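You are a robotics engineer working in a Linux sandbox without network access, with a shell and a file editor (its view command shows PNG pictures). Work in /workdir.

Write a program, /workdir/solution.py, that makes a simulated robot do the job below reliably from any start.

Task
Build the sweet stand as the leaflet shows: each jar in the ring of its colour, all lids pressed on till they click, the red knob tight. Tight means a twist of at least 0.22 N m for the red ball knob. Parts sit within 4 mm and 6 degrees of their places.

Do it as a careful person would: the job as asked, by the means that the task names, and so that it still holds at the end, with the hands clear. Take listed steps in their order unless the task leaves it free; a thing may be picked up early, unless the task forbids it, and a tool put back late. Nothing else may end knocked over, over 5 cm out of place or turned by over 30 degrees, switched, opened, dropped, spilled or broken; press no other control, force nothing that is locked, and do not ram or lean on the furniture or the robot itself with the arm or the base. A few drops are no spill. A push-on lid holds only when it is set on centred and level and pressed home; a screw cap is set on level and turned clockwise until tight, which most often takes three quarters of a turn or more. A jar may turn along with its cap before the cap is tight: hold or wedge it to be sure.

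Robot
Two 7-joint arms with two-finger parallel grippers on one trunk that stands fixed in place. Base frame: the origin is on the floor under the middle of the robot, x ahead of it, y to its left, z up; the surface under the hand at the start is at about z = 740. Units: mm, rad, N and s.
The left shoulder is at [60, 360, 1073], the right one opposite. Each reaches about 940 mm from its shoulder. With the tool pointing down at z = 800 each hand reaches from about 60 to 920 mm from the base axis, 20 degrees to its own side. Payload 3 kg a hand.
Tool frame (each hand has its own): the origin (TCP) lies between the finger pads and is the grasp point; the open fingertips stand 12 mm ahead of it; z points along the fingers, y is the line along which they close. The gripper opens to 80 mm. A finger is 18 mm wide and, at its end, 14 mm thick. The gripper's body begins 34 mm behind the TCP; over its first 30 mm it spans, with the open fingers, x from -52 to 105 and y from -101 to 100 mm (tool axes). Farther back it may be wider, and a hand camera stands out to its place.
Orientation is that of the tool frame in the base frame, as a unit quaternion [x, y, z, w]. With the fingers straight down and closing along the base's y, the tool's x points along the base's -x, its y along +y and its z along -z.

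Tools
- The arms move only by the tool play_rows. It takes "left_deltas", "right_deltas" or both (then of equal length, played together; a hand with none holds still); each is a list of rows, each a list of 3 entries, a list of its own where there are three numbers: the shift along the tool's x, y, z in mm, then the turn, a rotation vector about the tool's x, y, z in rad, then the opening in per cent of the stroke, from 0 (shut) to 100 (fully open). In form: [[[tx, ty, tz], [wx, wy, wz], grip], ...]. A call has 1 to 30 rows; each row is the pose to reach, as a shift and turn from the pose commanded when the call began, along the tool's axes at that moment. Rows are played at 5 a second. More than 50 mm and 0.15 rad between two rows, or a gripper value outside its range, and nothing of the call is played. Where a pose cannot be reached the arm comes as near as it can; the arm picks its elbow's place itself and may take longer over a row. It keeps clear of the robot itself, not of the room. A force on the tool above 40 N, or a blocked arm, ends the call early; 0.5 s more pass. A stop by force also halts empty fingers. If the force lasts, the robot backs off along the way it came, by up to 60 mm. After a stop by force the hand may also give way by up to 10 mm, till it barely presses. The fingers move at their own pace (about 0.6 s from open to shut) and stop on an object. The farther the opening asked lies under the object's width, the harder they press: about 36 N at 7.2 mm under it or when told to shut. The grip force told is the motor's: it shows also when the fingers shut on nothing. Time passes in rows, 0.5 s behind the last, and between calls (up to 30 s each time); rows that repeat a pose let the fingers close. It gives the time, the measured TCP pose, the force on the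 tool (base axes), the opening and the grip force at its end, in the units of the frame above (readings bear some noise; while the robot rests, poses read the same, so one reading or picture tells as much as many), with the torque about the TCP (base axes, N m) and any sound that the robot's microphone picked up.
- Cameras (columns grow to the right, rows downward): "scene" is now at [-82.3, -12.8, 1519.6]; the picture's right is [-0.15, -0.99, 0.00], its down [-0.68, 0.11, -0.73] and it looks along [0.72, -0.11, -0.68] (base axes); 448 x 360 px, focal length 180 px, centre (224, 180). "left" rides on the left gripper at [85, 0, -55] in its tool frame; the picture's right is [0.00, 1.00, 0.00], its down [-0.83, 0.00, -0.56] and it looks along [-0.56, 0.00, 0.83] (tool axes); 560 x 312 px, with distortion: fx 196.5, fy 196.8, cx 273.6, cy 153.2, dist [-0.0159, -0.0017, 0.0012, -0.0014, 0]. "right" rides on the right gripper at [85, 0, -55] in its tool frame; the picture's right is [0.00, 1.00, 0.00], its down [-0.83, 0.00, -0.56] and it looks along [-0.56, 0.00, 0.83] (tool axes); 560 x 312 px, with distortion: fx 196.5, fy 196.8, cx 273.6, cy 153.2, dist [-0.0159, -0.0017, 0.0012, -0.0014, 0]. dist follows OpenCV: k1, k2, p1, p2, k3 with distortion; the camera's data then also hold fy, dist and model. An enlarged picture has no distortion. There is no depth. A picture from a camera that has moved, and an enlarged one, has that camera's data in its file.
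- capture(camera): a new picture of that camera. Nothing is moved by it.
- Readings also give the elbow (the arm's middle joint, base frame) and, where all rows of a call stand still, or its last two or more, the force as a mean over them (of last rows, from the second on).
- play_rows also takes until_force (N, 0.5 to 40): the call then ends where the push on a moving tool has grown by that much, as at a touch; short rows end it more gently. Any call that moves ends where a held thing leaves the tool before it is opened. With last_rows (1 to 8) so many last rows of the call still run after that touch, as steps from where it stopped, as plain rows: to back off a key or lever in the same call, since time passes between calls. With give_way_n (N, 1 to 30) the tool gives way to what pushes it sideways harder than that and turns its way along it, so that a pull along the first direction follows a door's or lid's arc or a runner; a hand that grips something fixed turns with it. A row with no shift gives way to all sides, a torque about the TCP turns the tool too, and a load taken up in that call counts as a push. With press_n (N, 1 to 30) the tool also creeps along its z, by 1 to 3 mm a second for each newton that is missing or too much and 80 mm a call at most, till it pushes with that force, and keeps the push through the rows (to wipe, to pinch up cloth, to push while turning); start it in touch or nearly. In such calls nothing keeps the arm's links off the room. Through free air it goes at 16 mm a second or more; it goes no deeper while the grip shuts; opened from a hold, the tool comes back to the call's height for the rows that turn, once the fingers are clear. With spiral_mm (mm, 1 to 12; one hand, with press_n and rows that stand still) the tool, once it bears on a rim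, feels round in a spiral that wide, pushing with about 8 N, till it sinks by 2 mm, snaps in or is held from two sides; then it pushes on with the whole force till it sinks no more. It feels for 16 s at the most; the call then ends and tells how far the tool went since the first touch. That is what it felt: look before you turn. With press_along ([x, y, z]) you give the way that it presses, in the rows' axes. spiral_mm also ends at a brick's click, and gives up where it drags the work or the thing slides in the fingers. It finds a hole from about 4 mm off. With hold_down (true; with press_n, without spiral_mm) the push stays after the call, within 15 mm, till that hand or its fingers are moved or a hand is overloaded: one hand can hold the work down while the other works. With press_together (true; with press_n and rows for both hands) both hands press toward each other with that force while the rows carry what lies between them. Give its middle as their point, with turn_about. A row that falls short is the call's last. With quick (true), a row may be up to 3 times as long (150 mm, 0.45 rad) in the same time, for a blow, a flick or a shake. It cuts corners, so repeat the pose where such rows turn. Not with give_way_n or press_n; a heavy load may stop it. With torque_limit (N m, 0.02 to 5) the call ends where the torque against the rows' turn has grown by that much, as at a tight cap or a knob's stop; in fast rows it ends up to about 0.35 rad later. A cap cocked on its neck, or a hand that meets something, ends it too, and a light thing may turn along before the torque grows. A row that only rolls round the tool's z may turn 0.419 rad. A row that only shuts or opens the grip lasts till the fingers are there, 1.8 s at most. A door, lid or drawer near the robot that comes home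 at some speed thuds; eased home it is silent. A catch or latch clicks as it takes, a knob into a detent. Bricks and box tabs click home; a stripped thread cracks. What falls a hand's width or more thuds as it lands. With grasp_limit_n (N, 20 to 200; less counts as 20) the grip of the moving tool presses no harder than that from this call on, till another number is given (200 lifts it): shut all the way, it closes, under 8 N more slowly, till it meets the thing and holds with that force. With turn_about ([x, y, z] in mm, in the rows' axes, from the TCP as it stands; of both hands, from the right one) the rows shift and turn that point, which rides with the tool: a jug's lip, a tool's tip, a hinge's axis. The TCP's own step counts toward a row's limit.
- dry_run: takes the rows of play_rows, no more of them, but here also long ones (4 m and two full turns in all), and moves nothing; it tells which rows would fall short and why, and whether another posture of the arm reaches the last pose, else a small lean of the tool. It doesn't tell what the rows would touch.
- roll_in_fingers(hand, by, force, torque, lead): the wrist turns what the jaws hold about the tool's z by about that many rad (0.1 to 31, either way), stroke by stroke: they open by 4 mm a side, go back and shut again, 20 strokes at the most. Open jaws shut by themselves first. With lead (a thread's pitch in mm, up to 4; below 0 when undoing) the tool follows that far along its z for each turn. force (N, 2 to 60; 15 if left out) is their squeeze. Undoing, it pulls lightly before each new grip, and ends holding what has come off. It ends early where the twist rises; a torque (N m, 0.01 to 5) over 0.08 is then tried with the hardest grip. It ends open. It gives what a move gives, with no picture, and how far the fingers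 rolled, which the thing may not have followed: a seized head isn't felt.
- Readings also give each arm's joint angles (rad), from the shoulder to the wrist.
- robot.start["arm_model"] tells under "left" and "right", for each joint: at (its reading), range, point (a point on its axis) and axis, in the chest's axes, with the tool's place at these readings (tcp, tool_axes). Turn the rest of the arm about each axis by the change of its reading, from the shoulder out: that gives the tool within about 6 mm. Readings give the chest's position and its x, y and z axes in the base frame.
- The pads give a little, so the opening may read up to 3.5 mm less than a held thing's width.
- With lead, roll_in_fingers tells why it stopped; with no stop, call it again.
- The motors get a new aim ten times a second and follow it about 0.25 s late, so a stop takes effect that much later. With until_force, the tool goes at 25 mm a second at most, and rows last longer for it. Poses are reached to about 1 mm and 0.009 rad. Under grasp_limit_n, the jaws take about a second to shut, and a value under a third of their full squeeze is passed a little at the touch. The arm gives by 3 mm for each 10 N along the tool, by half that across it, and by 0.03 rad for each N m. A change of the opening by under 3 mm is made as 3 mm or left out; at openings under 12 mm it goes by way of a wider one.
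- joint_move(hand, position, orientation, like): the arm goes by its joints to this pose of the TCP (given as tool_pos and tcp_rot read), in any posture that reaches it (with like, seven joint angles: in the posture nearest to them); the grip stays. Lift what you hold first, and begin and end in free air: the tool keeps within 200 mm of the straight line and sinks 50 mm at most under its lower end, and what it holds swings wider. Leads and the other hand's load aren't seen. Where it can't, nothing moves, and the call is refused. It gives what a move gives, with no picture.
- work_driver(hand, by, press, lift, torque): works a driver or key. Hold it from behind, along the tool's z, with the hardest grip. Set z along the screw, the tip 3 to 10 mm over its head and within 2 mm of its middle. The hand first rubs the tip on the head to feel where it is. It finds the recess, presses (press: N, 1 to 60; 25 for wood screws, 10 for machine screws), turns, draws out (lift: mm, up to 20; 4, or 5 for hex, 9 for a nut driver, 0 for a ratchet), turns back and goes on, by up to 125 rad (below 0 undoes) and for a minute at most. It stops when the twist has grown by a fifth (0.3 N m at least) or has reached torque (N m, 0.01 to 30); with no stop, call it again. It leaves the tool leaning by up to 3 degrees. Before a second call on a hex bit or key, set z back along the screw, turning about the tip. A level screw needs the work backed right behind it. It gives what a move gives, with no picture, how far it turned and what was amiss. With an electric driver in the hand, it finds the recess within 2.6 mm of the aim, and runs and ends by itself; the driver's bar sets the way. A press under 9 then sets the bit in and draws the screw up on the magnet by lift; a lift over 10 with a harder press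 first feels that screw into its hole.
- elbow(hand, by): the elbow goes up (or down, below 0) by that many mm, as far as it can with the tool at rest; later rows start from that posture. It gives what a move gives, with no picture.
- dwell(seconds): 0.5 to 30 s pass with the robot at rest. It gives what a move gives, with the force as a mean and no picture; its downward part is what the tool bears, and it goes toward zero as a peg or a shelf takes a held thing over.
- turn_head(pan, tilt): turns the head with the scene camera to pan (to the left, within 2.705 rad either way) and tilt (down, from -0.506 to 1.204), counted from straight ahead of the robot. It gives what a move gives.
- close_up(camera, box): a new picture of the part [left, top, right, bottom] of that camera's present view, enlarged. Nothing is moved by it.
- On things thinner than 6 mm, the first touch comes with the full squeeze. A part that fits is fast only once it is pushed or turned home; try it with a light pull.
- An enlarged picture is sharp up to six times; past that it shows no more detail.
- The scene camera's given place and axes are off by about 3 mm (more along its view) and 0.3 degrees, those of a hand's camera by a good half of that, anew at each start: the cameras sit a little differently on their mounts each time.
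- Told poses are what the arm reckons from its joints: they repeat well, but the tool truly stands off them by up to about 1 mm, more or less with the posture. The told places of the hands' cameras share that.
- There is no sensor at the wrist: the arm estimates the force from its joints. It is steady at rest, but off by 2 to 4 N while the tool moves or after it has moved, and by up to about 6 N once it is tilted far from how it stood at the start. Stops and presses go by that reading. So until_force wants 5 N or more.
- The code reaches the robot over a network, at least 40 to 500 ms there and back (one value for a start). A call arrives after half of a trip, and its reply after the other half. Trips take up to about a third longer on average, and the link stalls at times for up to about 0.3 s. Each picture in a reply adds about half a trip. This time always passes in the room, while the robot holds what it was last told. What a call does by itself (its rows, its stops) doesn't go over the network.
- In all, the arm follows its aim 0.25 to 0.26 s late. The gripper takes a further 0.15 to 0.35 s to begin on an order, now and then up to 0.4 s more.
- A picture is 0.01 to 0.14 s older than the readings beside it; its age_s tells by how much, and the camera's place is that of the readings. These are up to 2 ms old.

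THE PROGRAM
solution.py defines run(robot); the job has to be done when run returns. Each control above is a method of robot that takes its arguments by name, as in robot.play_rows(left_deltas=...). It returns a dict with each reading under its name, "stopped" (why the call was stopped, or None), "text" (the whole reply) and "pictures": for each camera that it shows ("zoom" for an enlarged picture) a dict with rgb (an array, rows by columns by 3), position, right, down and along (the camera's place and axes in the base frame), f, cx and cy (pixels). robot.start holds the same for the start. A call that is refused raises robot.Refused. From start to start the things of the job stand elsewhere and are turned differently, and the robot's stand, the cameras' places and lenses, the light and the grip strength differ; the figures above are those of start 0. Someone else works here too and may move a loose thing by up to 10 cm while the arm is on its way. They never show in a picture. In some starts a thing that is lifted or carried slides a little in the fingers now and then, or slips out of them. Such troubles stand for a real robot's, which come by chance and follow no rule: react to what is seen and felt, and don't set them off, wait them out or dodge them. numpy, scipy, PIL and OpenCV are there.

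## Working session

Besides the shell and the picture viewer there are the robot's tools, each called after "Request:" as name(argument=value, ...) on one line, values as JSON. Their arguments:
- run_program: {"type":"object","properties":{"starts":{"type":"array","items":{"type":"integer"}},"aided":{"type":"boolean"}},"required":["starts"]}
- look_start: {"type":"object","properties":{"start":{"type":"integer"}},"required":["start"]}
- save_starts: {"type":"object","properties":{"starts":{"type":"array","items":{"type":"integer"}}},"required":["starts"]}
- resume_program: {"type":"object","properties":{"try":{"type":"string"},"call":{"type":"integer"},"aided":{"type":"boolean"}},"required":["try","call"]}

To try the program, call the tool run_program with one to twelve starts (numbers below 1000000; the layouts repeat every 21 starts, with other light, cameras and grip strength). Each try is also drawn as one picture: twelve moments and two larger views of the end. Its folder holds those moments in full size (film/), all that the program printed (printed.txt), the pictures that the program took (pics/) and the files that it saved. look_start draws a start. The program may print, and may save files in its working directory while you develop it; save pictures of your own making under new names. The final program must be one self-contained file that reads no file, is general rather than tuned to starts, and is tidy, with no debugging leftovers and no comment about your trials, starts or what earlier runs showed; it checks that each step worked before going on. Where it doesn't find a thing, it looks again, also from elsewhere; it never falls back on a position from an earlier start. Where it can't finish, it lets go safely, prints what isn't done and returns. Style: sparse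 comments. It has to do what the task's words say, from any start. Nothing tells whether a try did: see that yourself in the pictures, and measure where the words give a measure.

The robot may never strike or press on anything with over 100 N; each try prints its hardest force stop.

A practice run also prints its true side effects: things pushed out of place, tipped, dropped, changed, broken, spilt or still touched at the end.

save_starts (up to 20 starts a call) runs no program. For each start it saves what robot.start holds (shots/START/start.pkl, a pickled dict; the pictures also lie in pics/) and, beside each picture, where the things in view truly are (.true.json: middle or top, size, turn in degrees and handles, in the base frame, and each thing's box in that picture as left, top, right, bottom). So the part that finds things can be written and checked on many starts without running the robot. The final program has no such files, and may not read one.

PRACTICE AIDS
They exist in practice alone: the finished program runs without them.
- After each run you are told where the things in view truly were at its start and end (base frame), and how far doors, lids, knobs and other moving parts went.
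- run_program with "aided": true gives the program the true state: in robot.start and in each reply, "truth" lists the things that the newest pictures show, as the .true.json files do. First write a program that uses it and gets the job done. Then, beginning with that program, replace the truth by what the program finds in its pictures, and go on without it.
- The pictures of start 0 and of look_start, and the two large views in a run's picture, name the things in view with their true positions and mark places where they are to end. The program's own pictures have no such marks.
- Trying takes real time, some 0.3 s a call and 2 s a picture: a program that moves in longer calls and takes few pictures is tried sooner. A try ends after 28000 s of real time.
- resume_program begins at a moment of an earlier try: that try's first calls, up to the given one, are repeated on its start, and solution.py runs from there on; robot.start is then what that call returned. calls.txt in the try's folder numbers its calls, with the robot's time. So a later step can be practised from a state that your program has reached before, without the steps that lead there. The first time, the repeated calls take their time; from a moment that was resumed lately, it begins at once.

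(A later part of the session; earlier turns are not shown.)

Request:
run_program(starts=[112,113,114,115,116,117,118,119,120], aided=false)

```text
start 112: the program ran to its end; ended at 1068 s after 553 calls; force stops 0; side effects: none; picture: runs/035_start112/film.png
truly, at the start (base frame, mm): sweet stand base middle [757.0, -191.0, 874.0], turned -86.0 degrees; red sweet jar middle [717.0, 147.0, 781.0], turned 107.0 degrees; yellow sweet jar middle [560.0, -94.0, 777.0], turned -6.0 degrees; green sweet jar middle [716.0, -5.0, 781.0], turned 12.0 degrees; blue sweet jar middle [591.0, 203.0, 781.0], turned 9.0 degrees; orange sweet jar middle [606.0, -4.0, 781.0], turned 88.0 degrees; pink sweet jar middle [716.0, 71.0, 781.0], turned -175.0 degrees; purple sweet jar middle [621.0, 103.0, 781.0], turned 99.0 degrees; white sweet jar middle [718.0, 223.0, 781.0], turned 175.0 degrees; long spacer sleeve middle [828.0, 222.0, 806.0], turned 0.0 degrees; short spacer sleeve middle [826.0, 17.0, 774.0], turned 123.0 degrees; upper tier middle [778.0, -571.0, 764.0], turned -91.0 degrees; jar lid middle [581.0, -286.0, 754.0], turned 22.0 degrees; jar lid middle [680.0, -398.0, 758.0], turned -1.0 degrees; jar lid middle [760.0, -400.0, 758.0], turned -1.0 degrees; jar lid middle [840.0, -402.0, 758.0], turned -1.0 degrees
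truly, at the end (base frame, mm): sweet stand base middle [757.0, -191.0, 874.0], turned -86.0 degrees; red sweet jar middle [682.0, -195.0, 813.0], turned 52.0 degrees; yellow sweet jar middle [739.0, -265.0, 813.0], turned 4.0 degrees; green sweet jar middle [822.0, -230.0, 813.0], turned -28.0 degrees; blue sweet jar middle [816.0, -141.0, 813.0], turned 154.0 degrees; orange sweet jar middle [730.0, -120.0, 813.0], turned -12.0 degrees; pink sweet jar middle [735.0, -236.0, 943.0], turned -146.0 degrees; purple sweet jar middle [809.0, -186.0, 943.0], turned 44.0 degrees; white sweet jar middle [729.0, -148.0, 943.0], turned 85.0 degrees; long spacer sleeve middle [756.0, -190.0, 838.0], turned -56.0 degrees; short spacer sleeve middle [756.0, -190.0, 971.0], turned 111.0 degrees; upper tier middle [757.0, -190.0, 921.0], turned -86.0 degrees; jar lid middle [735.0, -236.0, 986.0], turned 67.0 degrees; jar lid middle [816.0, -141.0, 856.0], turned -121.0 degrees; jar lid middle [739.0, -265.0, 856.0], turned -27.0 degrees; jar lid middle [822.0, -230.0, 856.0], turned -2.0 degrees
The stand is built.

start 113: the program ran to its end; ended at 1130 s after 578 calls; force stops 0; side effects: none; picture: runs/035_start113/film.png
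truly, at the start (base frame, mm): sweet stand base middle [789.0, -195.0, 874.0], turned -86.0 degrees; red sweet jar middle [797.0, 145.0, 781.0], turned 178.0 degrees; yellow sweet jar middle [662.0, 86.0, 781.0], turned 21.0 degrees; green sweet jar middle [764.0, 1.0, 781.0], turned 8.0 degrees; blue sweet jar middle [675.0, 238.0, 781.0], turned 7.0 degrees; orange sweet jar middle [655.0, 11.0, 781.0], turned 83.0 degrees; pink sweet jar middle [771.0, 76.0, 781.0], turned -180.0 degrees; purple sweet jar middle [668.0, 162.0, 781.0], turned -118.0 degrees; white sweet jar middle [785.0, 228.0, 781.0], turned 170.0 degrees; long spacer sleeve middle [894.0, 218.0, 806.0], turned -5.0 degrees; short spacer sleeve middle [886.0, 129.0, 774.0], turned 168.0 degrees; upper tier middle [838.0, -555.0, 764.0], turned -86.0 degrees; jar lid middle [607.0, -236.0, 754.0], turned -24.0 degrees; jar lid middle [725.0, -391.0, 758.0], turned 4.0 degrees; jar lid middle [805.0, -386.0, 758.0], turned 4.0 degrees; jar lid middle [873.0, -420.0, 758.0], turned 1.0 degrees
truly, at the end (base frame, mm): sweet stand base middle [789.0, -195.0, 874.0], turned -85.0 degrees; red sweet jar middle [714.0, -201.0, 813.0], turned 153.0 degrees; yellow sweet jar middle [772.0, -269.0, 813.0], turned 6.0 degrees; green sweet jar middle [855.0, -235.0, 814.0], turned -17.0 degrees; blue sweet jar middle [848.0, -145.0, 814.0], turned -103.0 degrees; orange sweet jar middle [761.0, -125.0, 813.0], turned -17.0 degrees; pink sweet jar middle [700.0, 80.0, 781.0], turned 121.0 degrees; purple sweet jar middle [669.0, 162.0, 781.0], turned -117.0 degrees; white sweet jar middle [785.0, 228.0, 781.0], turned 170.0 degrees; long spacer sleeve middle [789.0, -195.0, 838.0], turned -60.0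 degrees; short spacer sleeve middle [789.0, -196.0, 971.0], turned 156.0 degrees; upper tier middle [789.0, -196.0, 921.0], turned -86.0 degrees; jar lid middle [607.0, -236.0, 754.0], turned -24.0 degrees; jar lid middle [848.0, -145.0, 856.0], turned -71.0 degrees; jar lid middle [772.0, -269.0, 856.0], turned -11.0 degrees; jar lid middle [855.0, -235.0, 856.0], turned 65.0 degrees
setback: the knob is not where it was
setback: no way to fetch the knob
setback: no way to fetch the knob
setback: no way to fetch the knob
setback: no way to fetch the knob
setback: no way to fetch the knob
Not done: the knob is not on the rod; the knob is not tight; the purple jar is not in its ring; the white jar is not in its ring; the pink jar is not in its ring; the purple jar is not closed; the white jar is not closed; the pink jar is not closed

start 114: the program ran to its end; ended at 1150 s after 619 calls; force stops 0; side effects: none; picture: runs/035_start114/film.png
truly, at the start (base frame, mm): sweet stand base middle [763.0, -138.0, 874.0], turned -87.0 degrees; red sweet jar middle [719.0, 218.0, 781.0], turned 107.0 degrees; yellow sweet jar middle [629.0, 110.0, 781.0], turned 92.0 degrees; green sweet jar middle [719.0, 66.0, 781.0], turned 13.0 degrees; blue sweet jar middle [609.0, 294.0, 781.0], turned 12.0 degrees; orange sweet jar middle [585.0, -129.0, 777.0], turned -100.0 degrees; pink sweet jar middle [719.0, 142.0, 781.0], turned -175.0 degrees; purple sweet jar middle [609.0, 218.0, 781.0], turned -112.0 degrees; white sweet jar middle [719.0, 294.0, 781.0], turned 175.0 degrees; long spacer sleeve middle [829.0, 293.0, 806.0], turned 0.0 degrees; short spacer sleeve middle [825.0, 90.0, 774.0], turned 0.0 degrees; upper tier middle [788.0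, -500.0, 764.0], turned -85.0 degrees; jar lid middle [593.0, -345.0, 758.0], turned 5.0 degrees; jar lid middle [672.0, -338.0, 758.0], turned 5.0 degrees; jar lid middle [753.0, -349.0, 758.0], turned -107.0 degrees; jar lid middle [832.0, -325.0, 758.0], turned 5.0 degrees
truly, at the end (base frame, mm): sweet stand base middle [763.0, -138.0, 874.0], turned -87.0 degrees; red sweet jar middle [688.0, -141.0, 813.0], turned 73.0 degrees; yellow sweet jar middle [744.0, -211.0, 813.0], turned 77.0 degrees; green sweet jar middle [827.0, -179.0, 813.0], turned 7.0 degrees; blue sweet jar middle [823.0, -90.0, 813.0], turned -18.0 degrees; orange sweet jar middle [736.0, -67.0, 813.0], turned 166.0 degrees; pink sweet jar middle [740.0, -183.0, 943.0], turned -150.0 degrees; purple sweet jar middle [816.0, -135.0, 943.0], turned 168.0 degrees; white sweet jar middle [736.0, -94.0, 943.0], turned 76.0 degrees; long spacer sleeve middle [763.0, -138.0, 838.0], turned -50.0 degrees; short spacer sleeve middle [762.0, -138.0, 971.0], turned -21.0 degrees; upper tier middle [763.0, -137.0, 921.0], turned -87.0 degrees; jar lid middle [740.0, -183.0, 986.0], turned 64.0 degrees; jar lid middle [823.0, -90.0, 856.0], turned -141.0 degrees; jar lid middle [744.0, -211.0, 856.0], turned -101.0 degrees; jar lid middle [827.0, -179.0, 856.0], turned 125.0 degrees
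The stand is built.

start 115: the program ran to its end; ended at 1133 s after 600 calls; force stops 0; side effects: none; picture: runs/035_start115/film.png
truly, at the start (base frame, mm): sweet stand base middle [768.0, -216.0, 874.0], turned -89.0 degrees; red sweet jar middle [686.0, 138.0, 781.0], turned -89.0 degrees; yellow sweet jar middle [605.0, 62.0, 781.0], turned 26.0 degrees; green sweet jar middle [715.0, -14.0, 781.0], turned 13.0 degrees; blue sweet jar middle [683.0, 221.0, 781.0], turned -93.0 degrees; orange sweet jar middle [557.0, -226.0, 777.0], turned -60.0 degrees; pink sweet jar middle [715.0, 62.0, 781.0], turned -175.0 degrees; purple sweet jar middle [589.0, 224.0, 781.0], turned 88.0 degrees; white sweet jar middle [820.0, 144.0, 781.0], turned -115.0 degrees; long spacer sleeve middle [825.0, 214.0, 806.0], turned 0.0 degrees; short spacer sleeve middle [829.0, 267.0, 770.0], turned 35.0 degrees; upper tier middle [764.0, -566.0, 764.0], turned -90.0 degrees; jar lid middle [587.0, -122.0, 754.0], turned -141.0 degrees; jar lid middle [598.0, -389.0, 758.0], turned 70.0 degrees; jar lid middle [731.0, -432.0, 758.0], turned -87.0 degrees; jar lid middle [798.0, -434.0, 758.0], turned 90.0 degrees
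truly, at the end (base frame, mm): sweet stand base middle [768.0, -215.0, 874.0], turned -89.0 degrees; red sweet jar middle [693.0, -217.0, 813.0], turned -169.0 degrees; yellow sweet jar middle [747.0, -288.0, 813.0], turned 21.0 degrees; green sweet jar middle [831.0, -258.0, 813.0], turned 18.0 degrees; blue sweet jar middle [830.0, -170.0, 813.0], turned 168.0 degrees; orange sweet jar middle [744.0, -143.0, 813.0], turned -141.0 degrees; pink sweet jar middle [742.0, -259.0, 943.0], turned -150.0 degrees; purple sweet jar middle [820.0, -214.0, 943.0], turned 69.0 degrees; white sweet jar middle [741.0, -171.0, 943.0], turned 126.0 degrees; long spacer sleeve middle [768.0, -216.0, 838.0], turned -67.0 degrees; short spacer sleeve middle [768.0, -215.0, 971.0], turned 20.0 degrees; upper tier middle [768.0, -215.0, 921.0], turned -89.0 degrees; jar lid middle [744.0, -143.0, 856.0], turned 170.0 degrees; jar lid middle [741.0, -171.0, 986.0], turned 40.0 degrees; jar lid middle [747.0, -288.0, 856.0], turned -114.0 degrees; jar lid middle [831.0, -258.0, 856.0], turned 150.0 degrees
The stand is built.

start 116: the program ran to its end; ended at 1131 s after 641 calls; force stops 0; side effects: none; picture: runs/035_start116/film.png
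truly, at the start (base frame, mm): sweet stand base middle [728.0, -202.0, 874.0], turned -97.0 degrees; red sweet jar middle [804.0, 141.0, 781.0], turned 36.0 degrees; yellow sweet jar middle [602.0, 67.0, 781.0], turned 28.0 degrees; green sweet jar middle [715.0, -4.0, 781.0], turned 15.0 degrees; blue sweet jar middle [595.0, 219.0, 781.0], turned 15.0 degrees; orange sweet jar middle [605.0, -9.0, 781.0], turned 91.0 degrees; pink sweet jar middle [712.0, 72.0, 781.0], turned -172.0 degrees; purple sweet jar middle [599.0, 143.0, 781.0], turned -110.0 degrees; white sweet jar middle [705.0, 224.0, 781.0], turned 178.0 degrees; long spacer sleeve middle [815.0, 228.0, 806.0], turned 2.0 degrees; short spacer sleeve middle [822.0, 76.0, 774.0], turned 2.0 degrees; upper tier middle [780.0, -567.0, 764.0], turned -91.0 degrees; jar lid middle [590.0, -398.0, 758.0], turned -70.0 degrees; jar lid middle [680.0, -394.0, 758.0], turned -1.0 degrees; jar lid middle [760.0, -395.0, 758.0], turned -1.0 degrees; jar lid middle [840.0, -396.0, 758.0], turned -1.0 degrees
truly, at the end (base frame, mm): sweet stand base middle [728.0, -202.0, 874.0], turned -97.0 degrees; red sweet jar middle [654.0, -193.0, 813.0], turned -94.0 degrees; yellow sweet jar middle [697.0, -271.0, 813.0], turned -1.0 degrees; green sweet jar middle [785.0, -253.0, 813.0], turned -30.0 degrees; blue sweet jar middle [796.0, -165.0, 813.0], turned -140.0 degrees; orange sweet jar middle [714.0, -126.0, 813.0], turned -19.0 degrees; pink sweet jar middle [697.0, -243.0, 943.0], turned -153.0 degrees; purple sweet jar middle [780.0, -209.0, 943.0], turned -30.0 degrees; white sweet jar middle [709.0, -155.0, 943.0], turned 78.0 degrees; long spacer sleeve middle [728.0, -202.0, 838.0], turned 8.0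 degrees; short spacer sleeve middle [728.0, -202.0, 971.0], turned -83.0 degrees; upper tier middle [728.0, -202.0, 921.0], turned -97.0 degrees; jar lid middle [697.0, -243.0, 986.0], turned -20.0 degrees; jar lid middle [796.0, -165.0, 856.0], turned -121.0 degrees; jar lid middle [697.0, -271.0, 856.0], turned 59.0 degrees; jar lid middle [785.0, -253.0, 856.0], turned -5.0 degrees
setback: the long sleeve slipped out
The stand is built.

start 117: the program ran to its end; ended at 1134 s after 590 calls; force stops 0; side effects: none; picture: runs/035_start117/film.png
truly, at the start (base frame, mm): sweet stand base middle [743.0, -209.0, 874.0], turned -86.0 degrees; red sweet jar middle [839.0, 140.0, 781.0], turned 131.0 degrees; yellow sweet jar middle [605.0, 62.0, 781.0], turned 26.0 degrees; green sweet jar middle [715.0, -14.0, 781.0], turned 13.0 degrees; blue sweet jar middle [605.0, 214.0, 781.0], turned 12.0 degrees; orange sweet jar middle [605.0, -14.0, 781.0], turned 89.0 degrees; pink sweet jar middle [715.0, 62.0, 781.0], turned -175.0 degrees; purple sweet jar middle [605.0, 138.0, 781.0], turned -112.0 degrees; white sweet jar middle [754.0, 161.0, 781.0], turned -69.0 degrees; long spacer sleeve middle [825.0, 214.0, 806.0], turned 0.0 degrees; short spacer sleeve middle [683.0, 127.0, 774.0], turned -79.0 degrees; upper tier middle [759.0, -579.0, 764.0], turned -96.0 degrees; jar lid middle [596.0, -390.0, 758.0], turned -6.0 degrees; jar lid middle [564.0, -187.0, 754.0], turned -56.0 degrees; jar lid middle [755.0, -407.0, 758.0], turned -6.0 degrees; jar lid middle [835.0, -416.0, 758.0], turned -6.0 degrees
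truly, at the end (base frame, mm): sweet stand base middle [743.0, -209.0, 874.0], turned -86.0 degrees; red sweet jar middle [668.0, -214.0, 813.0], turned 171.0 degrees; yellow sweet jar middle [726.0, -283.0, 813.0], turned 6.0 degrees; green sweet jar middle [809.0, -249.0, 813.0], turned -17.0 degrees; blue sweet jar middle [802.0, -159.0, 813.0], turned -122.0 degrees; orange sweet jar middle [715.0, -138.0, 813.0], turned -13.0 degrees; pink sweet jar middle [721.0, -255.0, 943.0], turned -150.0 degrees; purple sweet jar middle [796.0, -204.0, 943.0], turned -167.0 degrees; white sweet jar middle [714.0, -167.0, 943.0], turned -160.0 degrees; long spacer sleeve middle [743.0, -209.0, 838.0], turned -63.0 degrees; short spacer sleeve middle [743.0, -208.0, 971.0], turned -123.0 degrees; upper tier middle [743.0, -209.0, 921.0], turned -86.0 degrees; jar lid middle [714.0, -167.0, 986.0], turned -26.0 degrees; jar lid middle [721.0, -255.0, 986.0], turned -41.0 degrees; jar lid middle [726.0, -283.0, 856.0], turned -27.0 degrees; jar lid middle [809.0, -249.0, 856.0], turned -1.0 degrees
setback: the orange jar is not where it was
The stand is built.

start 118: the program ran to its end; ended at 1146 s after 572 calls; force stops 0; side effects: none; picture: runs/035_start118/film.png
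truly, at the start (base frame, mm): sweet stand base middle [714.0, -204.0, 874.0], turned -92.0 degrees; red sweet jar middle [700.0, 122.0, 781.0], turned -27.0 degrees; yellow sweet jar middle [605.0, 62.0, 781.0], turned 26.0 degrees; green sweet jar middle [715.0, -14.0, 781.0], turned 13.0 degrees; blue sweet jar middle [605.0, 214.0, 781.0], turned 12.0 degrees; orange sweet jar middle [605.0, -14.0, 781.0], turned 89.0 degrees; pink sweet jar middle [800.0, 133.0, 781.0], turned 51.0 degrees; purple sweet jar middle [605.0, 138.0, 781.0], turned -112.0 degrees; white sweet jar middle [715.0, 214.0, 781.0], turned 176.0 degrees; long spacer sleeve middle [825.0, 214.0, 806.0], turned 0.0 degrees; short spacer sleeve middle [798.0, 267.0, 770.0], turned 177.0 degrees; upper tier middle [754.0, -562.0, 764.0], turned -93.0 degrees; jar lid middle [543.0, -277.0, 754.0], turned 102.0 degrees; jar lid middle [543.0, -195.0, 754.0], turned -36.0 degrees; jar lid middle [741.0, -390.0, 758.0], turned -3.0 degrees; jar lid middle [810.0, -435.0, 758.0], turned 0.0 degrees
truly, at the end (base frame, mm): sweet stand base middle [714.0, -204.0, 874.0], turned -92.0 degrees; red sweet jar middle [639.0, -201.0, 813.0], turned -51.0 degrees; yellow sweet jar middle [690.0, -275.0, 813.0], turned 1.0 degrees; green sweet jar middle [776.0, -250.0, 813.0], turned -17.0 degrees; blue sweet jar middle [778.0, -160.0, 813.0], turned -133.0 degrees; orange sweet jar middle [694.0, -130.0, 813.0], turned -21.0 degrees; pink sweet jar middle [687.0, -248.0, 943.0], turned 76.0 degrees; purple sweet jar middle [766.0, -205.0, 943.0], turned 168.0 degrees; white sweet jar middle [690.0, -159.0, 943.0], turned 86.0 degrees; long spacer sleeve middle [714.0, -204.0, 838.0], turned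 3.0 degrees; short spacer sleeve middle [714.0, -204.0, 971.0], turned 135.0 degrees; upper tier middle [714.0, -204.0, 921.0], turned -92.0 degrees; jar lid middle [687.0, -248.0, 986.0], turned 117.0 degrees; jar lid middle [690.0, -159.0, 986.0], turned -86.0 degrees; jar lid middle [690.0, -275.0, 856.0], turned -28.0 degrees; jar lid middle [776.0, -250.0, 856.0], turned -10.0 degrees
The stand is built.

start 119: the program ran to its end; ended at 1121 s after 612 calls; force stops 0; side effects: none; picture: runs/035_start119/film.png
truly, at the start (base frame, mm): sweet stand base middle [725.0, -195.0, 874.0], turned -88.0 degrees; red sweet jar middle [721.0, 139.0, 781.0], turned 103.0 degrees; yellow sweet jar middle [606.0, 71.0, 781.0], turned 22.0 degrees; green sweet jar middle [710.0, -13.0, 781.0], turned 9.0 degrees; blue sweet jar middle [617.0, 223.0, 781.0], turned 8.0 degrees; orange sweet jar middle [601.0, -5.0, 781.0], turned 84.0 degrees; pink sweet jar middle [716.0, 63.0, 781.0], turned -179.0 degrees; purple sweet jar middle [612.0, 147.0, 781.0], turned -116.0 degrees; white sweet jar middle [727.0, 215.0, 781.0], turned 171.0 degrees; long spacer sleeve middle [836.0, 207.0, 806.0], turned -4.0 degrees; short spacer sleeve middle [842.0, 120.0, 774.0], turned 140.0 degrees; upper tier middle [758.0, -566.0, 764.0], turned -90.0 degrees; jar lid middle [554.0, -244.0, 754.0], turned -42.0 degrees; jar lid middle [655.0, -395.0, 758.0], turned 0.0 degrees; jar lid middle [721.0, -386.0, 758.0], turned 85.0 degrees; jar lid middle [815.0, -394.0, 758.0], turned 0.0 degrees
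truly, at the end (base frame, mm): sweet stand base middle [725.0, -195.0, 874.0], turned -88.0 degrees; red sweet jar middle [651.0, -197.0, 813.0], turned 53.0 degrees; yellow sweet jar middle [705.0, -268.0, 813.0], turned 2.0 degrees; green sweet jar middle [789.0, -237.0, 813.0], turned -16.0 degrees; blue sweet jar middle [786.0, -149.0, 813.0], turned -127.0 degrees; orange sweet jar middle [701.0, -123.0, 813.0], turned -15.0 degrees; pink sweet jar middle [701.0, -240.0, 943.0], turned -162.0 degrees; purple sweet jar middle [779.0, -194.0, 943.0], turned -101.0 degrees; white sweet jar middle [699.0, -151.0, 943.0], turned 76.0 degrees; long spacer sleeve middle [726.0, -195.0, 838.0], turned 6.0 degrees; short spacer sleeve middle [726.0, -195.0, 971.0], turned 166.0 degrees; upper tier middle [725.0, -196.0, 921.0], turned -88.0 degrees; jar lid middle [701.0, -240.0, 986.0], turned 2.0 degrees; jar lid middle [786.0, -149.0, 856.0], turned -95.0 degrees; jar lid middle [705.0, -268.0, 856.0], turned 75.0 degrees; jar lid middle [789.0, -237.0, 856.0], turned 5.0 degrees
setback: the pink jar is not where it was
The stand is built.

start 120: the program ran to its end; ended at 1263 s after 621 calls; force stops 0; side effects: none; picture: runs/035_start120/film.png
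truly, at the start (base frame, mm): sweet stand base middle [785.0, -189.0, 874.0], turned -91.0 degrees; red sweet jar middle [779.0, 145.0, 781.0], turned 108.0 degrees; yellow sweet jar middle [670.0, 67.0, 781.0], turned 27.0 degrees; green sweet jar middle [781.0, -7.0, 781.0], turned 14.0 degrees; blue sweet jar middle [668.0, 219.0, 781.0], turned 13.0 degrees; orange sweet jar middle [671.0, -9.0, 781.0], turned 89.0 degrees; pink sweet jar middle [780.0, 69.0, 781.0], turned -174.0 degrees; purple sweet jar middle [669.0, 143.0, 781.0], turned -111.0 degrees; white sweet jar middle [778.0, 221.0, 781.0], turned 176.0 degrees; long spacer sleeve middle [888.0, 222.0, 806.0], turned 1.0 degrees; short spacer sleeve middle [875.0, 87.0, 774.0], turned -92.0 degrees; upper tier middle [809.0, -574.0, 764.0], turned -94.0 degrees; jar lid middle [640.0, -390.0, 758.0], turned -4.0 degrees; jar lid middle [720.0, -396.0, 758.0], turned -4.0 degrees; jar lid middle [802.0, -415.0, 758.0], turned -151.0 degrees; jar lid middle [886.0, -438.0, 758.0], turned 175.0 degrees
truly, at the end (base frame, mm): sweet stand base middle [785.0, -189.0, 874.0], turned -91.0 degrees; red sweet jar middle [710.0, -188.0, 813.0], turned 76.0 degrees; yellow sweet jar middle [761.0, -261.0, 813.0], turned 2.0 degrees; green sweet jar middle [847.0, -235.0, 813.0], turned -11.0 degrees; blue sweet jar middle [847.0, -146.0, 813.0], turned -107.0 degrees; orange sweet jar middle [764.0, -116.0, 813.0], turned -20.0 degrees; pink sweet jar middle [759.0, -234.0, 943.0], turned -144.0 degrees; purple sweet jar middle [837.0, -190.0, 943.0], turned 129.0 degrees; white sweet jar middle [761.0, -145.0, 943.0], turned 67.0 degrees; long spacer sleeve middle [785.0, -189.0, 838.0], turned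 -43.0 degrees; short spacer sleeve middle [784.0, -190.0, 971.0], turned -62.0 degrees; upper tier middle [785.0, -190.0, 921.0], turned -91.0 degrees; jar lid middle [759.0, -234.0, 986.0], turned 26.0 degrees; jar lid middle [710.0, -188.0, 856.0], turned -4.0 degrees; jar lid middle [761.0, -261.0, 856.0], turned -116.0 degrees; jar lid middle [847.0, -235.0, 856.0], turned -109.0 degrees
setback: the red jar is not where it was
The stand is built.
```

View /workdir/runs/035_start113/film.png

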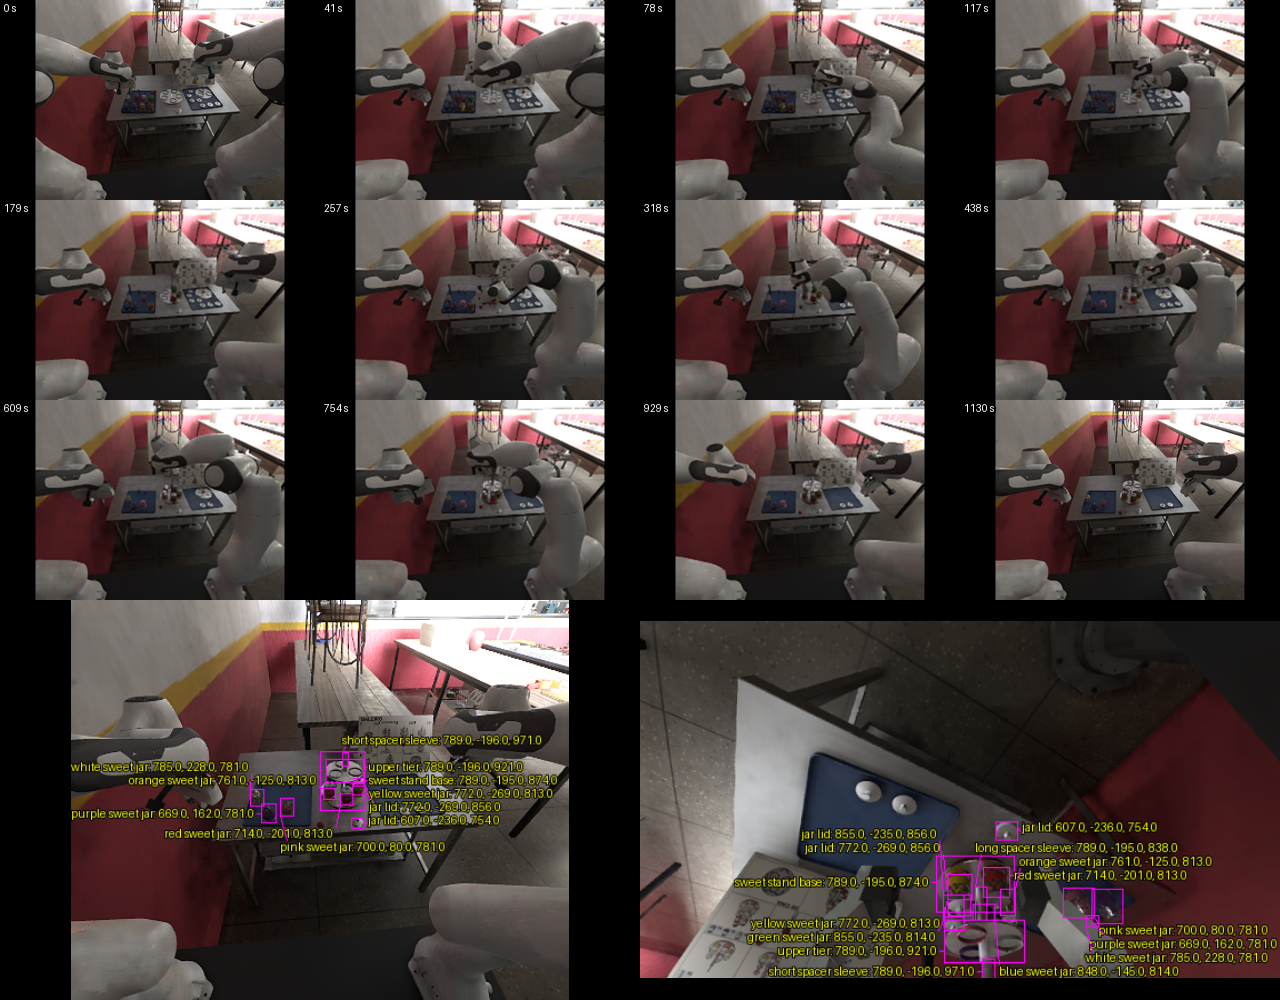

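```bash
cd /workdir && cat runs/035_start113/printed.txt; tail -90 runs/035_start113/calls.txt | cut -c1-200; ls runs/035_start113 runs/035_start113/pics | tail -60; wc -l src/*; cat build.sh
```

```text
setback: the knob is not where it was
setback: no way to fetch the knob
setback: no way to fetch the knob
setback: no way to fetch the knob
setback: no way to fetch the knob
setback: no way to fetch the knob
Not done: the knob is not on the rod; the knob is not tight; the purple jar is not in its ring; the white jar is not in its ring; the pink jar is not in its ring; the purple jar is not closed; the white jar is not closed; the pink jar is not closed
489 929.7 s close_up
490 931.7 s joint_move
491 931.9 s close_up
492 933.7 s joint_move
493 933.9 s close_up
494 936.0 s joint_move
495 936.2 s close_up
496 938.8 s joint_move
497 941.2 s joint_move
498 945.5 s joint_move
499 945.6 s close_up
500 948.4 s joint_move
501 950.3 s joint_move
502 950.5 s close_up
503 952.4 s joint_move
504 952.6 s close_up
505 954.8 s joint_move
506 954.9 s close_up
507 957.2 s joint_move
508 957.4 s close_up
509 962.1 s joint_move
510 962.3 s close_up
511 964.0 s joint_move
512 964.1 s close_up
513 965.8 s joint_move
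514 966.0 s close_up
515 969.6 s joint_move
516 971.2 s joint_move
517 1005.9 s joint_move
518 1006.0 s close_up
519 1008.1 s joint_move
520 1008.2 s close_up
521 1010.0 s joint_move
522 1010.2 s close_up
523 1012.4 s joint_move
524 1012.6 s close_up
525 1015.2 s joint_move
526 1017.7 s joint_move
527 1021.1 s joint_move
528 1023.6 s joint_move
529 1023.8 s close_up
530 1025.9 s joint_move
531 1028.0 s joint_move
532 1028.1 s close_up
533 1030.1 s joint_move
534 1030.3 s close_up
535 1032.6 s joint_move
536 1032.7 s close_up
537 1034.7 s joint_move
538 1034.9 s close_up
539 1038.8 s joint_move
540 1039.0 s close_up
541 1040.6 s joint_move
542 1040.8 s close_up
543 1042.5 s joint_move
544 1042.7 s close_up
545 1046.2 s joint_move
546 1048.0 s joint_move
547 1082.4 s joint_move
548 1082.6 s close_up
549 1084.6 s joint_move
550 1084.8 s close_up
551 1086.3 s joint_move
552 1086.5 s close_up
553 1088.4 s joint_move
554 1088.6 s close_up
555 1091.2 s joint_move
556 1093.7 s joint_move
557 1096.3 s joint_move
558 1099.6 s joint_move
559 1099.8 s close_up
560 1102.0 s joint_move
561 1104.0 s joint_move
562 1104.2 s close_up
563 1106.2 s joint_move
564 1106.4 s close_up
565 1109.1 s joint_move
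566 1109.3 s close_up
567 1112.1 s joint_move
568 1114.0 s joint_move
569 1114.4 s close_up
570 1117.2 s joint_move
571 1119.3 s joint_move
572 1119.5 s close_up
573 1121.8 s joint_move
574 1122.0 s close_up
575 1124.5 s joint_move
576 1124.7 s close_up
577 1127.6 s joint_move
578 1129.5 s joint_move
557_zoom.json
557_zoom.png
559_zoom.json
559_zoom.png
561_zoom.json
561_zoom.png
563_zoom.json
563_zoom.png
565_zoom.json
565_zoom.png
567_zoom.json
567_zoom.png
572_zoom.json
572_zoom.png
574_zoom.json
574_zoom.png
576_zoom.json
576_zoom.png
578_zoom.json
578_zoom.png
583_zoom.json
583_zoom.png
586_zoom.json
586_zoom.png
588_zoom.json
588_zoom.png
590_zoom.json
590_zoom.png
592_zoom.json
592_zoom.png
594_zoom.json
594_zoom.png
596_zoom.json
596_zoom.png
598_zoom.json
598_zoom.png
603_zoom.json
603_zoom.png
605_zoom.json
605_zoom.png
607_zoom.json
607_zoom.png
609_zoom.json
609_zoom.png
614_zoom.json
614_zoom.png
617_zoom.json
617_zoom.png
619_zoom.json
619_zoom.png
621_zoom.json
621_zoom.png
624_zoom.json
624_zoom.png
627_zoom.json
627_zoom.png
629_zoom.json
629_zoom.png
631_zoom.json
631_zoom.png
  154 src/a_kin.py
  271 src/b_move.py
  209 src/c_see.py
  200 src/d_parts.py
  148 src/e_survey.py
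  747 src/f_job.py
   22 src/z_drop.py
   71 src/z_log.py
 1822 total
#!/bin/sh
cd /workdir
cat src/[a-f]_*.py > solution.py
[ -n "$1" ] && cat src/z_log.py >> solution.py
[ "$1" = drop ] && cat src/z_drop.py >> solution.py
python3 -c "import ast;ast.parse(open('/workdir/solution.py').read())" && wc solution.py
```

```bash
cd /workdir && cat src/a_kin.py src/b_move.py
```

```text
"""Builds the sweet stand: jars, lids, sleeves, upper tier and knob, in the order of the leaflet."""
from contextlib import suppress
from functools import cache
from typing import NamedTuple

import cv2
import numpy as np
from scipy.optimize import linear_sum_assignment
from scipy.signal import fftconvolve
from scipy.sparse.csgraph import dijkstra
from scipy.spatial.transform import Rotation

UP = np.array([0.0, 0.0, 1.0])
DEG = np.pi / 180
TABLE = 740.0
WALL_Y = 505.0
TRAY_SIZE = np.array([317.0, 308.0])
PAD, CAMERA = np.array([0.0, 0.0, 6.0]), np.array([85.0, 0.0, -54.5])
YAWS = np.arange(-180, 180, 5) * DEG


def rot_z(a):
    c, s, o = np.cos(a), np.sin(a), np.zeros(np.shape(a))
    return np.moveaxis(np.array([[c, -s, o], [s, c, o], [o, o, o + 1]]), (0, 1), (-2, -1))


def rot_y(a):
    c, s, o = np.cos(a), np.sin(a), np.zeros(np.shape(a))
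    return np.moveaxis(np.array([[c, o, s], [o, o + 1, o], [-s, o, c]]), (0, 1), (-2, -1))


def attitude(yaw, pitch):
    """Tool axes with level jaws; the camera faces along yaw and the fingers lean that way by pitch."""
    return rot_z(yaw) @ rot_y(np.pi - np.asarray(pitch, float))


def wrap(a):
    return (a + np.pi) % (2 * np.pi) - np.pi


def apply(R, v):
    return (R @ np.asarray(v, float)[..., None])[..., 0]


def norm(v):
    return np.linalg.norm(v, axis=-1)


def unit(v):
    return v / norm(v)[..., None]


def polar(r, azimuth, z):
    return np.array([r * np.cos(azimuth * DEG), r * np.sin(azimuth * DEG), z])


def heading(R):
    return np.arctan2(R[..., 1, 0] - R[..., 0, 1], R[..., 0, 0] + R[..., 1, 1])


def tilt(R):
    return np.arccos(np.clip(R[..., 2, 2], -1, 1))


class Kinematics:
    """Closed-form model of one arm; the left arm is the mirror image of the right one."""
    UPPER, FORE, HAND = np.array([82.5, 0, 316]), np.array([-82.5, 0, 384]), np.array([-88.0, 0, 207])

    def __init__(self, side, start):
        model = start['arm_model'][side]
        self.limits = np.array(model['range'])
        self.shoulder = np.array(model['point'][0]) + start['chest position']
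        self.mirror = np.array([1, -1 if side == 'left' else 1, 1])

    def forward(self, q):
        """TCP, tool axes, and the arm's links as balls (centre, radius)."""
        q = np.moveaxis(np.asarray(q, float), -1, 0)
        R3 = rot_z(q[0]) @ rot_y(q[1]) @ rot_z(q[2])
        R4 = R3 @ rot_y(q[3])
        R5 = R4 @ rot_z(q[4])
        R6 = R5 @ rot_y(q[5])
        elbow = R3 @ self.UPPER
        wrist = elbow + R4 @ self.FORE
        links = [(elbow, 85), (elbow / 2, 70)]
        links += [(wrist + R5 @ [0, y, -z], r) for y, z, r in (
            (-10, 0, 52), (35, 0, 54), (82, 0, 50), (82, 50, 42), (76, 100, 42), (55, 150, 48),
            (20, 200, 56), (0, 260, 62), (0, 330, 66))]
        links += [(wrist + R6 @ [-44, 0, 0], 50)]
        centres = np.stack([c for c, _ in links], -2) * self.mirror + self.shoulder
        tcp = (wrist + R6 @ self.HAND) * self.mirror + self.shoulder
        return tcp, R6 @ rot_z(q[6]) * np.outer(self.mirror, self.mirror), centres, np.array([r for _, r in links])

    def inverse(self, p, R, q7):
        """Joint angles with the elbow up for a given last joint; NaN where the pose is out of reach."""
        R6 = R * np.outer(self.mirror, self.mirror) @ rot_z(-q7)
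        wrist = (p - self.shoulder) * self.mirror - R6 @ self.HAND
        a, b = norm(self.UPPER), norm(self.FORE)
        straight = np.arctan2(82.5, 316) + np.arctan2(82.5, 384)
        with np.errstate(invalid='ignore'):
            q4 = straight + np.arccos((norm(wrist) ** 2 - a * a - b * b) / (2 * a * b))
            v4 = rot_y(-q4) @ self.UPPER + self.FORE
            v6 = apply(np.swapaxes(R6, -1, -2), wrist)
            spread = np.arccos(v4[..., 2] / np.hypot(v6[..., 0], v6[..., 2]))
        found = []
        for sign in (1, -1):
            q6 = wrap(sign * spread - np.arctan2(v6[..., 0], v6[..., 2]) - 1) + 1
            u = apply(rot_y(q6), v6)
            q5 = wrap(np.arctan2(0, v4[..., 0]) - np.arctan2(u[..., 1], u[..., 0]))
            R3 = R6 @ rot_y(-q6) @ rot_z(-q5) @ rot_y(-q4)
            for s in (1, -1):
                q1 = np.arctan2(s * R3[..., 1, 2], s * R3[..., 0, 2])
                q3 = np.arctan2(s * R3[..., 2, 1], -s * R3[..., 2, 0])
                q2 = s * np.arccos(np.clip(R3[..., 2, 2], -1, 1))
                found.append(np.stack([q1, q2, q3, q4, q5, q6, q7 + 0 * q1], -1))
        return np.stack(found, -2)

    def margin(self, q):
        return np.nan_to_num(np.minimum(q - self.limits[:, 0], self.limits[:, 1] - q).min(-1), nan=-1)


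def box_balls(xs, ys, zs, r, step):
    axes = [np.linspace(lo + r, hi - r, max(1, int(np.ceil((hi - lo - 2 * r) / step)) + 1)) for lo, hi in (xs, ys, zs)]
    grid = np.stack(np.meshgrid(*axes), -1).reshape(-1, 3)
    return np.c_[grid, np.full(len(grid), r)]


HAND_BALLS = np.vstack([
    box_balls((-20, 20), (-102, 102), (-46, -34), 6, 9.5),
    box_balls((-21, 21), (-104, 104), (-124, -38), 21, 20),
    box_balls((-53, -31), (-16, 16), (-100, -46), 4, 8),
    box_balls((75, 107), (-14, 14), (-82, -48), 10, 8),
    [[x, 0, -95 + (x - 30) * 0.55, 6] for x in range(30, 80, 8)],
    [[0, y, -135, 26] for y in (-68, -45, 45, 68)],
    [[0, 0, -z, 46] for z in range(135, 270, 22)],
    [[0, 0, -100, 34]]])
SIGHT_BALLS = np.c_[np.linspace(CAMERA, 3 * PAD, 12)[:9], np.zeros(9)]


def hand_balls(opening):
    finger = [[x, y, z, r] for x in (-5, 5) for y, z, r in (
        (4, 8, 4.5), (10, 8, 4.5), (4, 0, 4.5), (10, 0, 4.5), (14, -8, 5), (18, -16, 5), (21, -23, 5), (20, -31, 6))]
    finger = np.array(finger) + [0, opening / 2, 0, 0]
    return np.vstack([finger, finger * [1, -1, 1, 1], HAND_BALLS])


def gap_to(cylinders, centres, radii):
    """Least distance from balls to upright cylinders given as rows of x, y, radius, bottom, top."""
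    gap = np.full(centres.shape[:-2], 500.0)
    for x, y, r, z0, z1 in cylinders:
        side = np.hypot(centres[..., 0] - x, centres[..., 1] - y) - r
        end = np.abs(centres[..., 2] - (z0 + z1) / 2) - (z1 - z0) / 2
        d = np.hypot(np.maximum(side, 0), np.maximum(end, 0)) + np.minimum(np.maximum(side, end), 0)
        gap = np.minimum(gap, (d - radii).min(-1))
    return gap


class Trouble(Exception):
    """A step did not work as planned."""


class Refusal(Trouble):
    """The robot would not make a move."""


class Tray(NamedTuple):
    middle: np.ndarray
    yaw: float

    def depth(self, points):
        """How far inside the rim these points lie."""
        return (TRAY_SIZE / 2 - abs((points[..., :2] - self.middle) @ rot_z(self.yaw)[:2, :2])).min(-1)


def floor_at(points, trays):
    return TABLE + 4 * np.any([tray.depth(points) > 0 for tray in trays], 0)


class Space:
    """What the arms keep clear of: upright cylinders, the table and trays, the wall on the left and the leaflet."""

    def __init__(self, cylinders, trays):
        self.cylinders, self.trays = cylinders, trays
        self.leaflet_x = trays[1].middle[0] + 180 if trays else 860

    def gap(self, centres, radii):
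        x, y, z = np.moveaxis(centres, -1, 0)
        leaflet = np.maximum(np.maximum(0.92 * (self.leaflet_x - x) + 0.39 * (z - TABLE), y + 235), z - 1010)
        room = (np.minimum(leaflet, WALL_Y - y) - radii).min(-1)
        return np.minimum(room, gap_to(self.cylinders, centres, radii))

    def tool_gap(self, p, R, balls):
        """Gap of tool-borne balls to all things, and their height over table and trays."""
        centres, radii = p[..., None, :] + balls[:, :3] @ np.swapaxes(R, -1, -2), balls[:, 3]
        floor = TABLE + 0 * radii
        for tray in self.trays:
            depth = tray.depth(centres)
            floor = np.maximum(floor, TABLE + np.where(abs(depth - 3) < radii + 7, 12, 4 * (depth > 0)))
        return self.gap(centres, radii), (centres[..., 2] - radii - floor).min(-1)


class Stance(NamedTuple):
    """How the hand stands before it comes straight down."""
    R: np.ndarray
    posture: np.ndarray


def shortfall(value, wanted):
    return np.maximum(0, 1 - value / wanted) ** 2


class Arm:
    LAST_JOINT = np.arange(-3.5, 1.95, 0.04)

    def __init__(self, robot, side):
        self.robot, self.side = robot, side
        self.kin = Kinematics(side, robot.start)
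        self.grip = 100.0
        self.mount = np.zeros(3)
        self.parked = False
        self.way_out = None
        self.heard = ''
        self.rng = np.random.default_rng(0)
        self.hold(None)
        self.read(robot.start)

    def hold(self, part, foot=None, axes=None):
        """Notes what is in the hand, with its foot and axes in the tool frame."""
        self.held, self.foot, self.axes, self.load = part, foot, axes, np.zeros((0, 4))
        if part:
            balls = part.balls()
            self.load = np.c_[foot + balls[:, :3] @ axes.T, balls[:, 3]]

    def foot_pos(self):
        return self.p + self.R @ self.foot

    def slack(self):
        """How far the held part can slide down before it is lost."""
        return self.held.height + 9 - (PAD - self.foot) @ self.axes[:, 2]

    def read(self, reply):
        self.p = np.array(reply[self.side + '_tool_pos'], float)
        self.R = Rotation.from_quat(reply[self.side + '_tcp_rot']).as_matrix()
        self.q = np.array(reply[self.side + '_joint angles'], float)
        self.force = np.array(reply[self.side + '_wrist_force'], float)
        self.opening = reply[self.side + '_opening']
        self.heard += ' '.join(line for line in reply['text'].splitlines() if line.startswith('heard'))
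        part = self.held
        if part:
            part.pos, part.R = self.foot_pos(), self.R @ self.axes
            if self.opening < 8:
                part.astray, part.misses = True, part.misses + 1
                self.hold(None)
                raise Trouble(f'the {part.name} slipped out')
        return reply

    def call(self, tool, **arguments):
        try:
            return self.read(tool(**arguments))
        except self.robot.Refused as refusal:
            raise Refusal(f'{self.side} arm: {refusal}') from None

    def cylinders(self):
        _, _, centres, radii = self.kin.forward(self.q)
        hand = np.array([[0, y, -70, 60] for y in (-60, 0, 60)] + [[0, 0, 0, 55], [80, 0, -65, 35], [0, 0, -200, 60]])
        centres, radii = np.vstack([centres, self.p + hand[:, :3] @ self.R.T]), np.r_[radii, hand[:, 3]]
        return [(x, y, r + 20, z - r - 20, z + r + 20) for (x, y, z), r in zip(centres, radii)]

    def play(self, rows, **options):
        rows = [[np.asarray(t, float).tolist(), np.asarray(w, float).tolist(), self.grip] for t, w in rows]
        return self.call(self.robot.play_rows, **{self.side + '_deltas': rows}, **options)

    def stay(self, rows=2, **options):
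        return self.play([(np.zeros(3), np.zeros(3))] * rows, **options)

    def jaws(self, opening):
        self.grip = float(np.clip(opening / 0.8, 0, 100))
        self.stay()

    def slide(self, shift, step=15.0, **options):
        """Straight move by a shift in base axes."""
        n = int(np.clip(np.ceil(norm(shift) / step), 1, 30))
        return self.play([(self.R.T @ shift * k / n, np.zeros(3)) for k in range(1, n + 1)], **options)

    def roll(self, angle, **options):
        n = int(np.clip(np.ceil(abs(angle) / 0.14), 1, 30))
        return self.play([(np.zeros(3), angle * k / n * UP) for k in range(1, n + 1)], **options)

    def jump(self, p, R, like=None):
        like = self.q if like is None else like
        reply = self.call(self.robot.joint_move, hand=self.side, position=np.asarray(p).tolist(), like=like.tolist(),
                          orientation=Rotation.from_matrix(R).as_quat().tolist())
        if reply['stopped']:
            raise Trouble(f'{self.side} arm {reply["stopped"]}')

    def swing(self, q, halvings=2):
        try:
            self.jump(*self.kin.forward(q)[:2], q)
        except Refusal:
            if not halvings:
                raise
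            self.swing((self.q + q) / 2, halvings - 1)
            self.swing(q, halvings - 1)

    def back_out(self):
        """Rises straight to the height from which the hand came down."""
        if self.way_out is not None and self.way_out > self.p[2] + 2:
            if self.slide((self.way_out - self.p[2]) * UP, 10)['stopped']:
                self.stay()
                raise Trouble(f'the {self.side} hand was stopped on its way up')
        self.way_out = None

    def postures(self, p, R):
        q = self.kin.inverse(p, R, self.LAST_JOINT).reshape(-1, 7)
        q = q[self.kin.margin(q) > 0.06]
        return q[(q[:, 3] > 0.68) & (np.abs(q[:, 0]) < 1.9) & (q[:, 1] > -0.9) & (np.abs(q[:, 2]) < 2.0)]

    def nearest(self, p, R, like):
        q = self.postures(p, R)
        return q[norm(q - like).argmin()] if len(q) else None

    def strain(self, q, space):
        """Cost of postures: near things, near the joints' ends, stretched or with the elbow swung far out."""
        _, _, centres, radii = self.kin.forward(q)
        gap = np.minimum(space.gap(centres, radii), (centres[..., 2] - radii).min(-1) - TABLE - 20)
        cost = (3 * shortfall(gap, 45) + shortfall(self.kin.margin(q), 0.35) + shortfall(q[..., 3] - 0.6, 0.35)
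                + 0.03 * (q[..., 4] ** 2 + q[..., 2] ** 2) + 0.004 * q[..., 6] ** 2)
        return np.where((gap > 8) & (centres[..., 0, 2] > np.minimum(1080, centres[..., 2, 2] + 110)), cost, np.inf)

    def approaches(self, point, pitch, opening, rise, space):
        """For each yaw, the cost and the stance of coming straight down till the pads are at point."""
        R, balls = attitude(YAWS, pitch + 0 * YAWS), hand_balls(opening)
        low = point - R @ PAD
        heights = np.linspace(0, rise, int(rise / 22) + 2)
        gap, floor = space.tool_gap(low + heights[:, None, None] * UP, R, balls)
        gap, floor = gap.min(0), floor.min(0)
        blind = shortfall(np.maximum(space.tool_gap(low, R, SIGHT_BALLS)[0], 0), 14)
        costs, stances = np.full(len(YAWS), np.inf), [None] * len(YAWS)
        for i in np.flatnonzero((gap > 3.5) & (floor > 0.5)):
            q = self.postures(low[i], R[i])
            high = self.postures(low[i] + rise * UP, R[i])
            if len(q) and len(high):
                apart = norm(q[:, None] - high)
                cost = np.maximum(self.strain(q, space), self.strain(high, space)[apart.argmin(1)])
                cost += 0.3 * np.maximum(0, apart.min(1) - rise / 150) ** 2
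                costs[i] = cost.min() + 3 * shortfall(gap[i], 25) + blind[i]
                stances[i] = Stance(R[i], high[apart[cost.argmin()].argmin()])
        return costs, stances

    def sweep(self, stance, opening, drop):
        """Balls that fill the room which hand and wrist take up when they have come down from a stance."""
        p, R, centres, radii = self.kin.forward(stance.posture)
        hand = hand_balls(opening)
        return np.vstack([p + hand[:, :3] @ R.T, centres]) - drop * UP, np.r_[hand[:, 3], radii + 10]

    def gaps(self, q, space):
        p, R, centres, radii = self.kin.forward(q)
        gap, floor = space.tool_gap(p, R, np.vstack([hand_balls(self.opening), self.load]))
        links = np.minimum(space.gap(centres, radii), (centres[..., 2] - radii).min(-1) - TABLE - 12)
        gap = np.minimum(np.minimum(gap, floor), links - 8)
        if self.held:
            gap = np.where(tilt(R @ self.axes) < max(12 * DEG, tilt(self.R @ self.axes) + 8 * DEG), gap, -50)
        return gap

    def route(self, goal, space):
        """Postures to pass on the way to goal, from a lazily checked roadmap."""
        nodes = [self.q, goal]
        ends = np.array(nodes)
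        end_gap, (end_p, end_R, _, _) = self.gaps(ends, space), self.kin.forward(ends)
        yaw = np.arctan2(-end_R[:, 0, 1], end_R[:, 1, 1])
        pitch = np.arctan2(-end_R[:, 2, 0], -end_R[:, 2, 2])
        roll = (ends[0, 6] - ends[1, 6]) * self.kin.mirror[1]
        turn = roll + wrap(yaw[1] - yaw[0] - roll)

        def spare(q):
            p, R, _, _ = self.kin.forward(q[..., None, :])
            moved = np.maximum(norm(p - end_p), 70 * norm(R[..., 1] - end_R[..., 1]))
            return (self.gaps(q, space) - np.minimum((end_gap - 2.5 + 0.12 * moved).min(-1), 20)).min()

        @cache
        def clear(i, j):
            step = np.abs(nodes[i] - nodes[j])
            counts = 5, int(max(step[:4].max() / 0.025, step.max() / 0.07)) + 3
            return all(spare(np.linspace(nodes[i], nodes[j], n)[1:-1]) >= 0 for n in counts)

        def add_node(t, spread):
            p = end_p[0] + t * (end_p[1] - end_p[0]) + self.rng.normal(0, spread, 3)
            p[2] = max(p[2], end_p[:, 2].min()) + self.rng.random() * 1.5 * spread
            R = attitude(yaw[0] + t * turn + self.rng.normal(0, spread / 250), pitch[0] + t * (pitch[1] - pitch[0]))
            for inward in np.outer((0, 0.5, 1, 2), spread * unit((self.kin.shoulder - p) * [1, 1, 0])):
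                q = self.nearest(p + inward, R, ends[0] + t * (ends[1] - ends[0]))
                if q is not None and spare(q) > 1.5:
                    return nodes.append(q)

        blocked, path = [], [0, 1]
        for spread in (40, 70, 110, 150, 40, 70, 110, 150, 200, None):
            weight = norm((np.array(nodes)[:, None] - nodes) * [1.5, 1.5, 1, 1.5, 0.7, 0.7, 0.4]) ** 2 + 0.3
            for _ in range(200):
                for i, j in blocked:
                    weight[i, j] = weight[j, i] = 0
                before, path = dijkstra(weight, indices=1, return_predecessors=True)[1], [0]
                while before[path[-1]] >= 0:
                    path.append(before[path[-1]])
                if path[-1] != 1:
                    break
                faults = [edge for edge in zip(path, path[1:]) if not clear(*edge)]
                if not faults:
                    way = [0]
                    while way[-1] != 1:
                        way.append(next(j for j in path[::-1] if clear(way[-1], j)))
                    return [nodes[i] for i in way]
                blocked += faults
            for k in range(32 if spread else 0):
                add_node(*((k % 2, 0.4 * spread) if k < 10 else (self.rng.random(), spread)))
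        raise Trouble(f'no free way for the {self.side} arm')

    def travel(self, goal, space):
        """Follows the route in legs that bow little, since the robot bends those that sag."""
        path = self.route(goal, space)
        self.parked = False
        for a, b in zip(path, path[1:]):
            track = self.kin.forward(np.linspace(a, b, 9))[0]
            bow = norm(track - np.linspace(track[0], track[-1], 9)).max()
            n = int(max(norm(track[-1] - track[0]) / 300, np.abs(b - a)[:6].max() / 1.2, np.sqrt(bow / 28))) + 1
            for q in np.linspace(a, b, n + 1)[1:]:
                self.swing(q)
```

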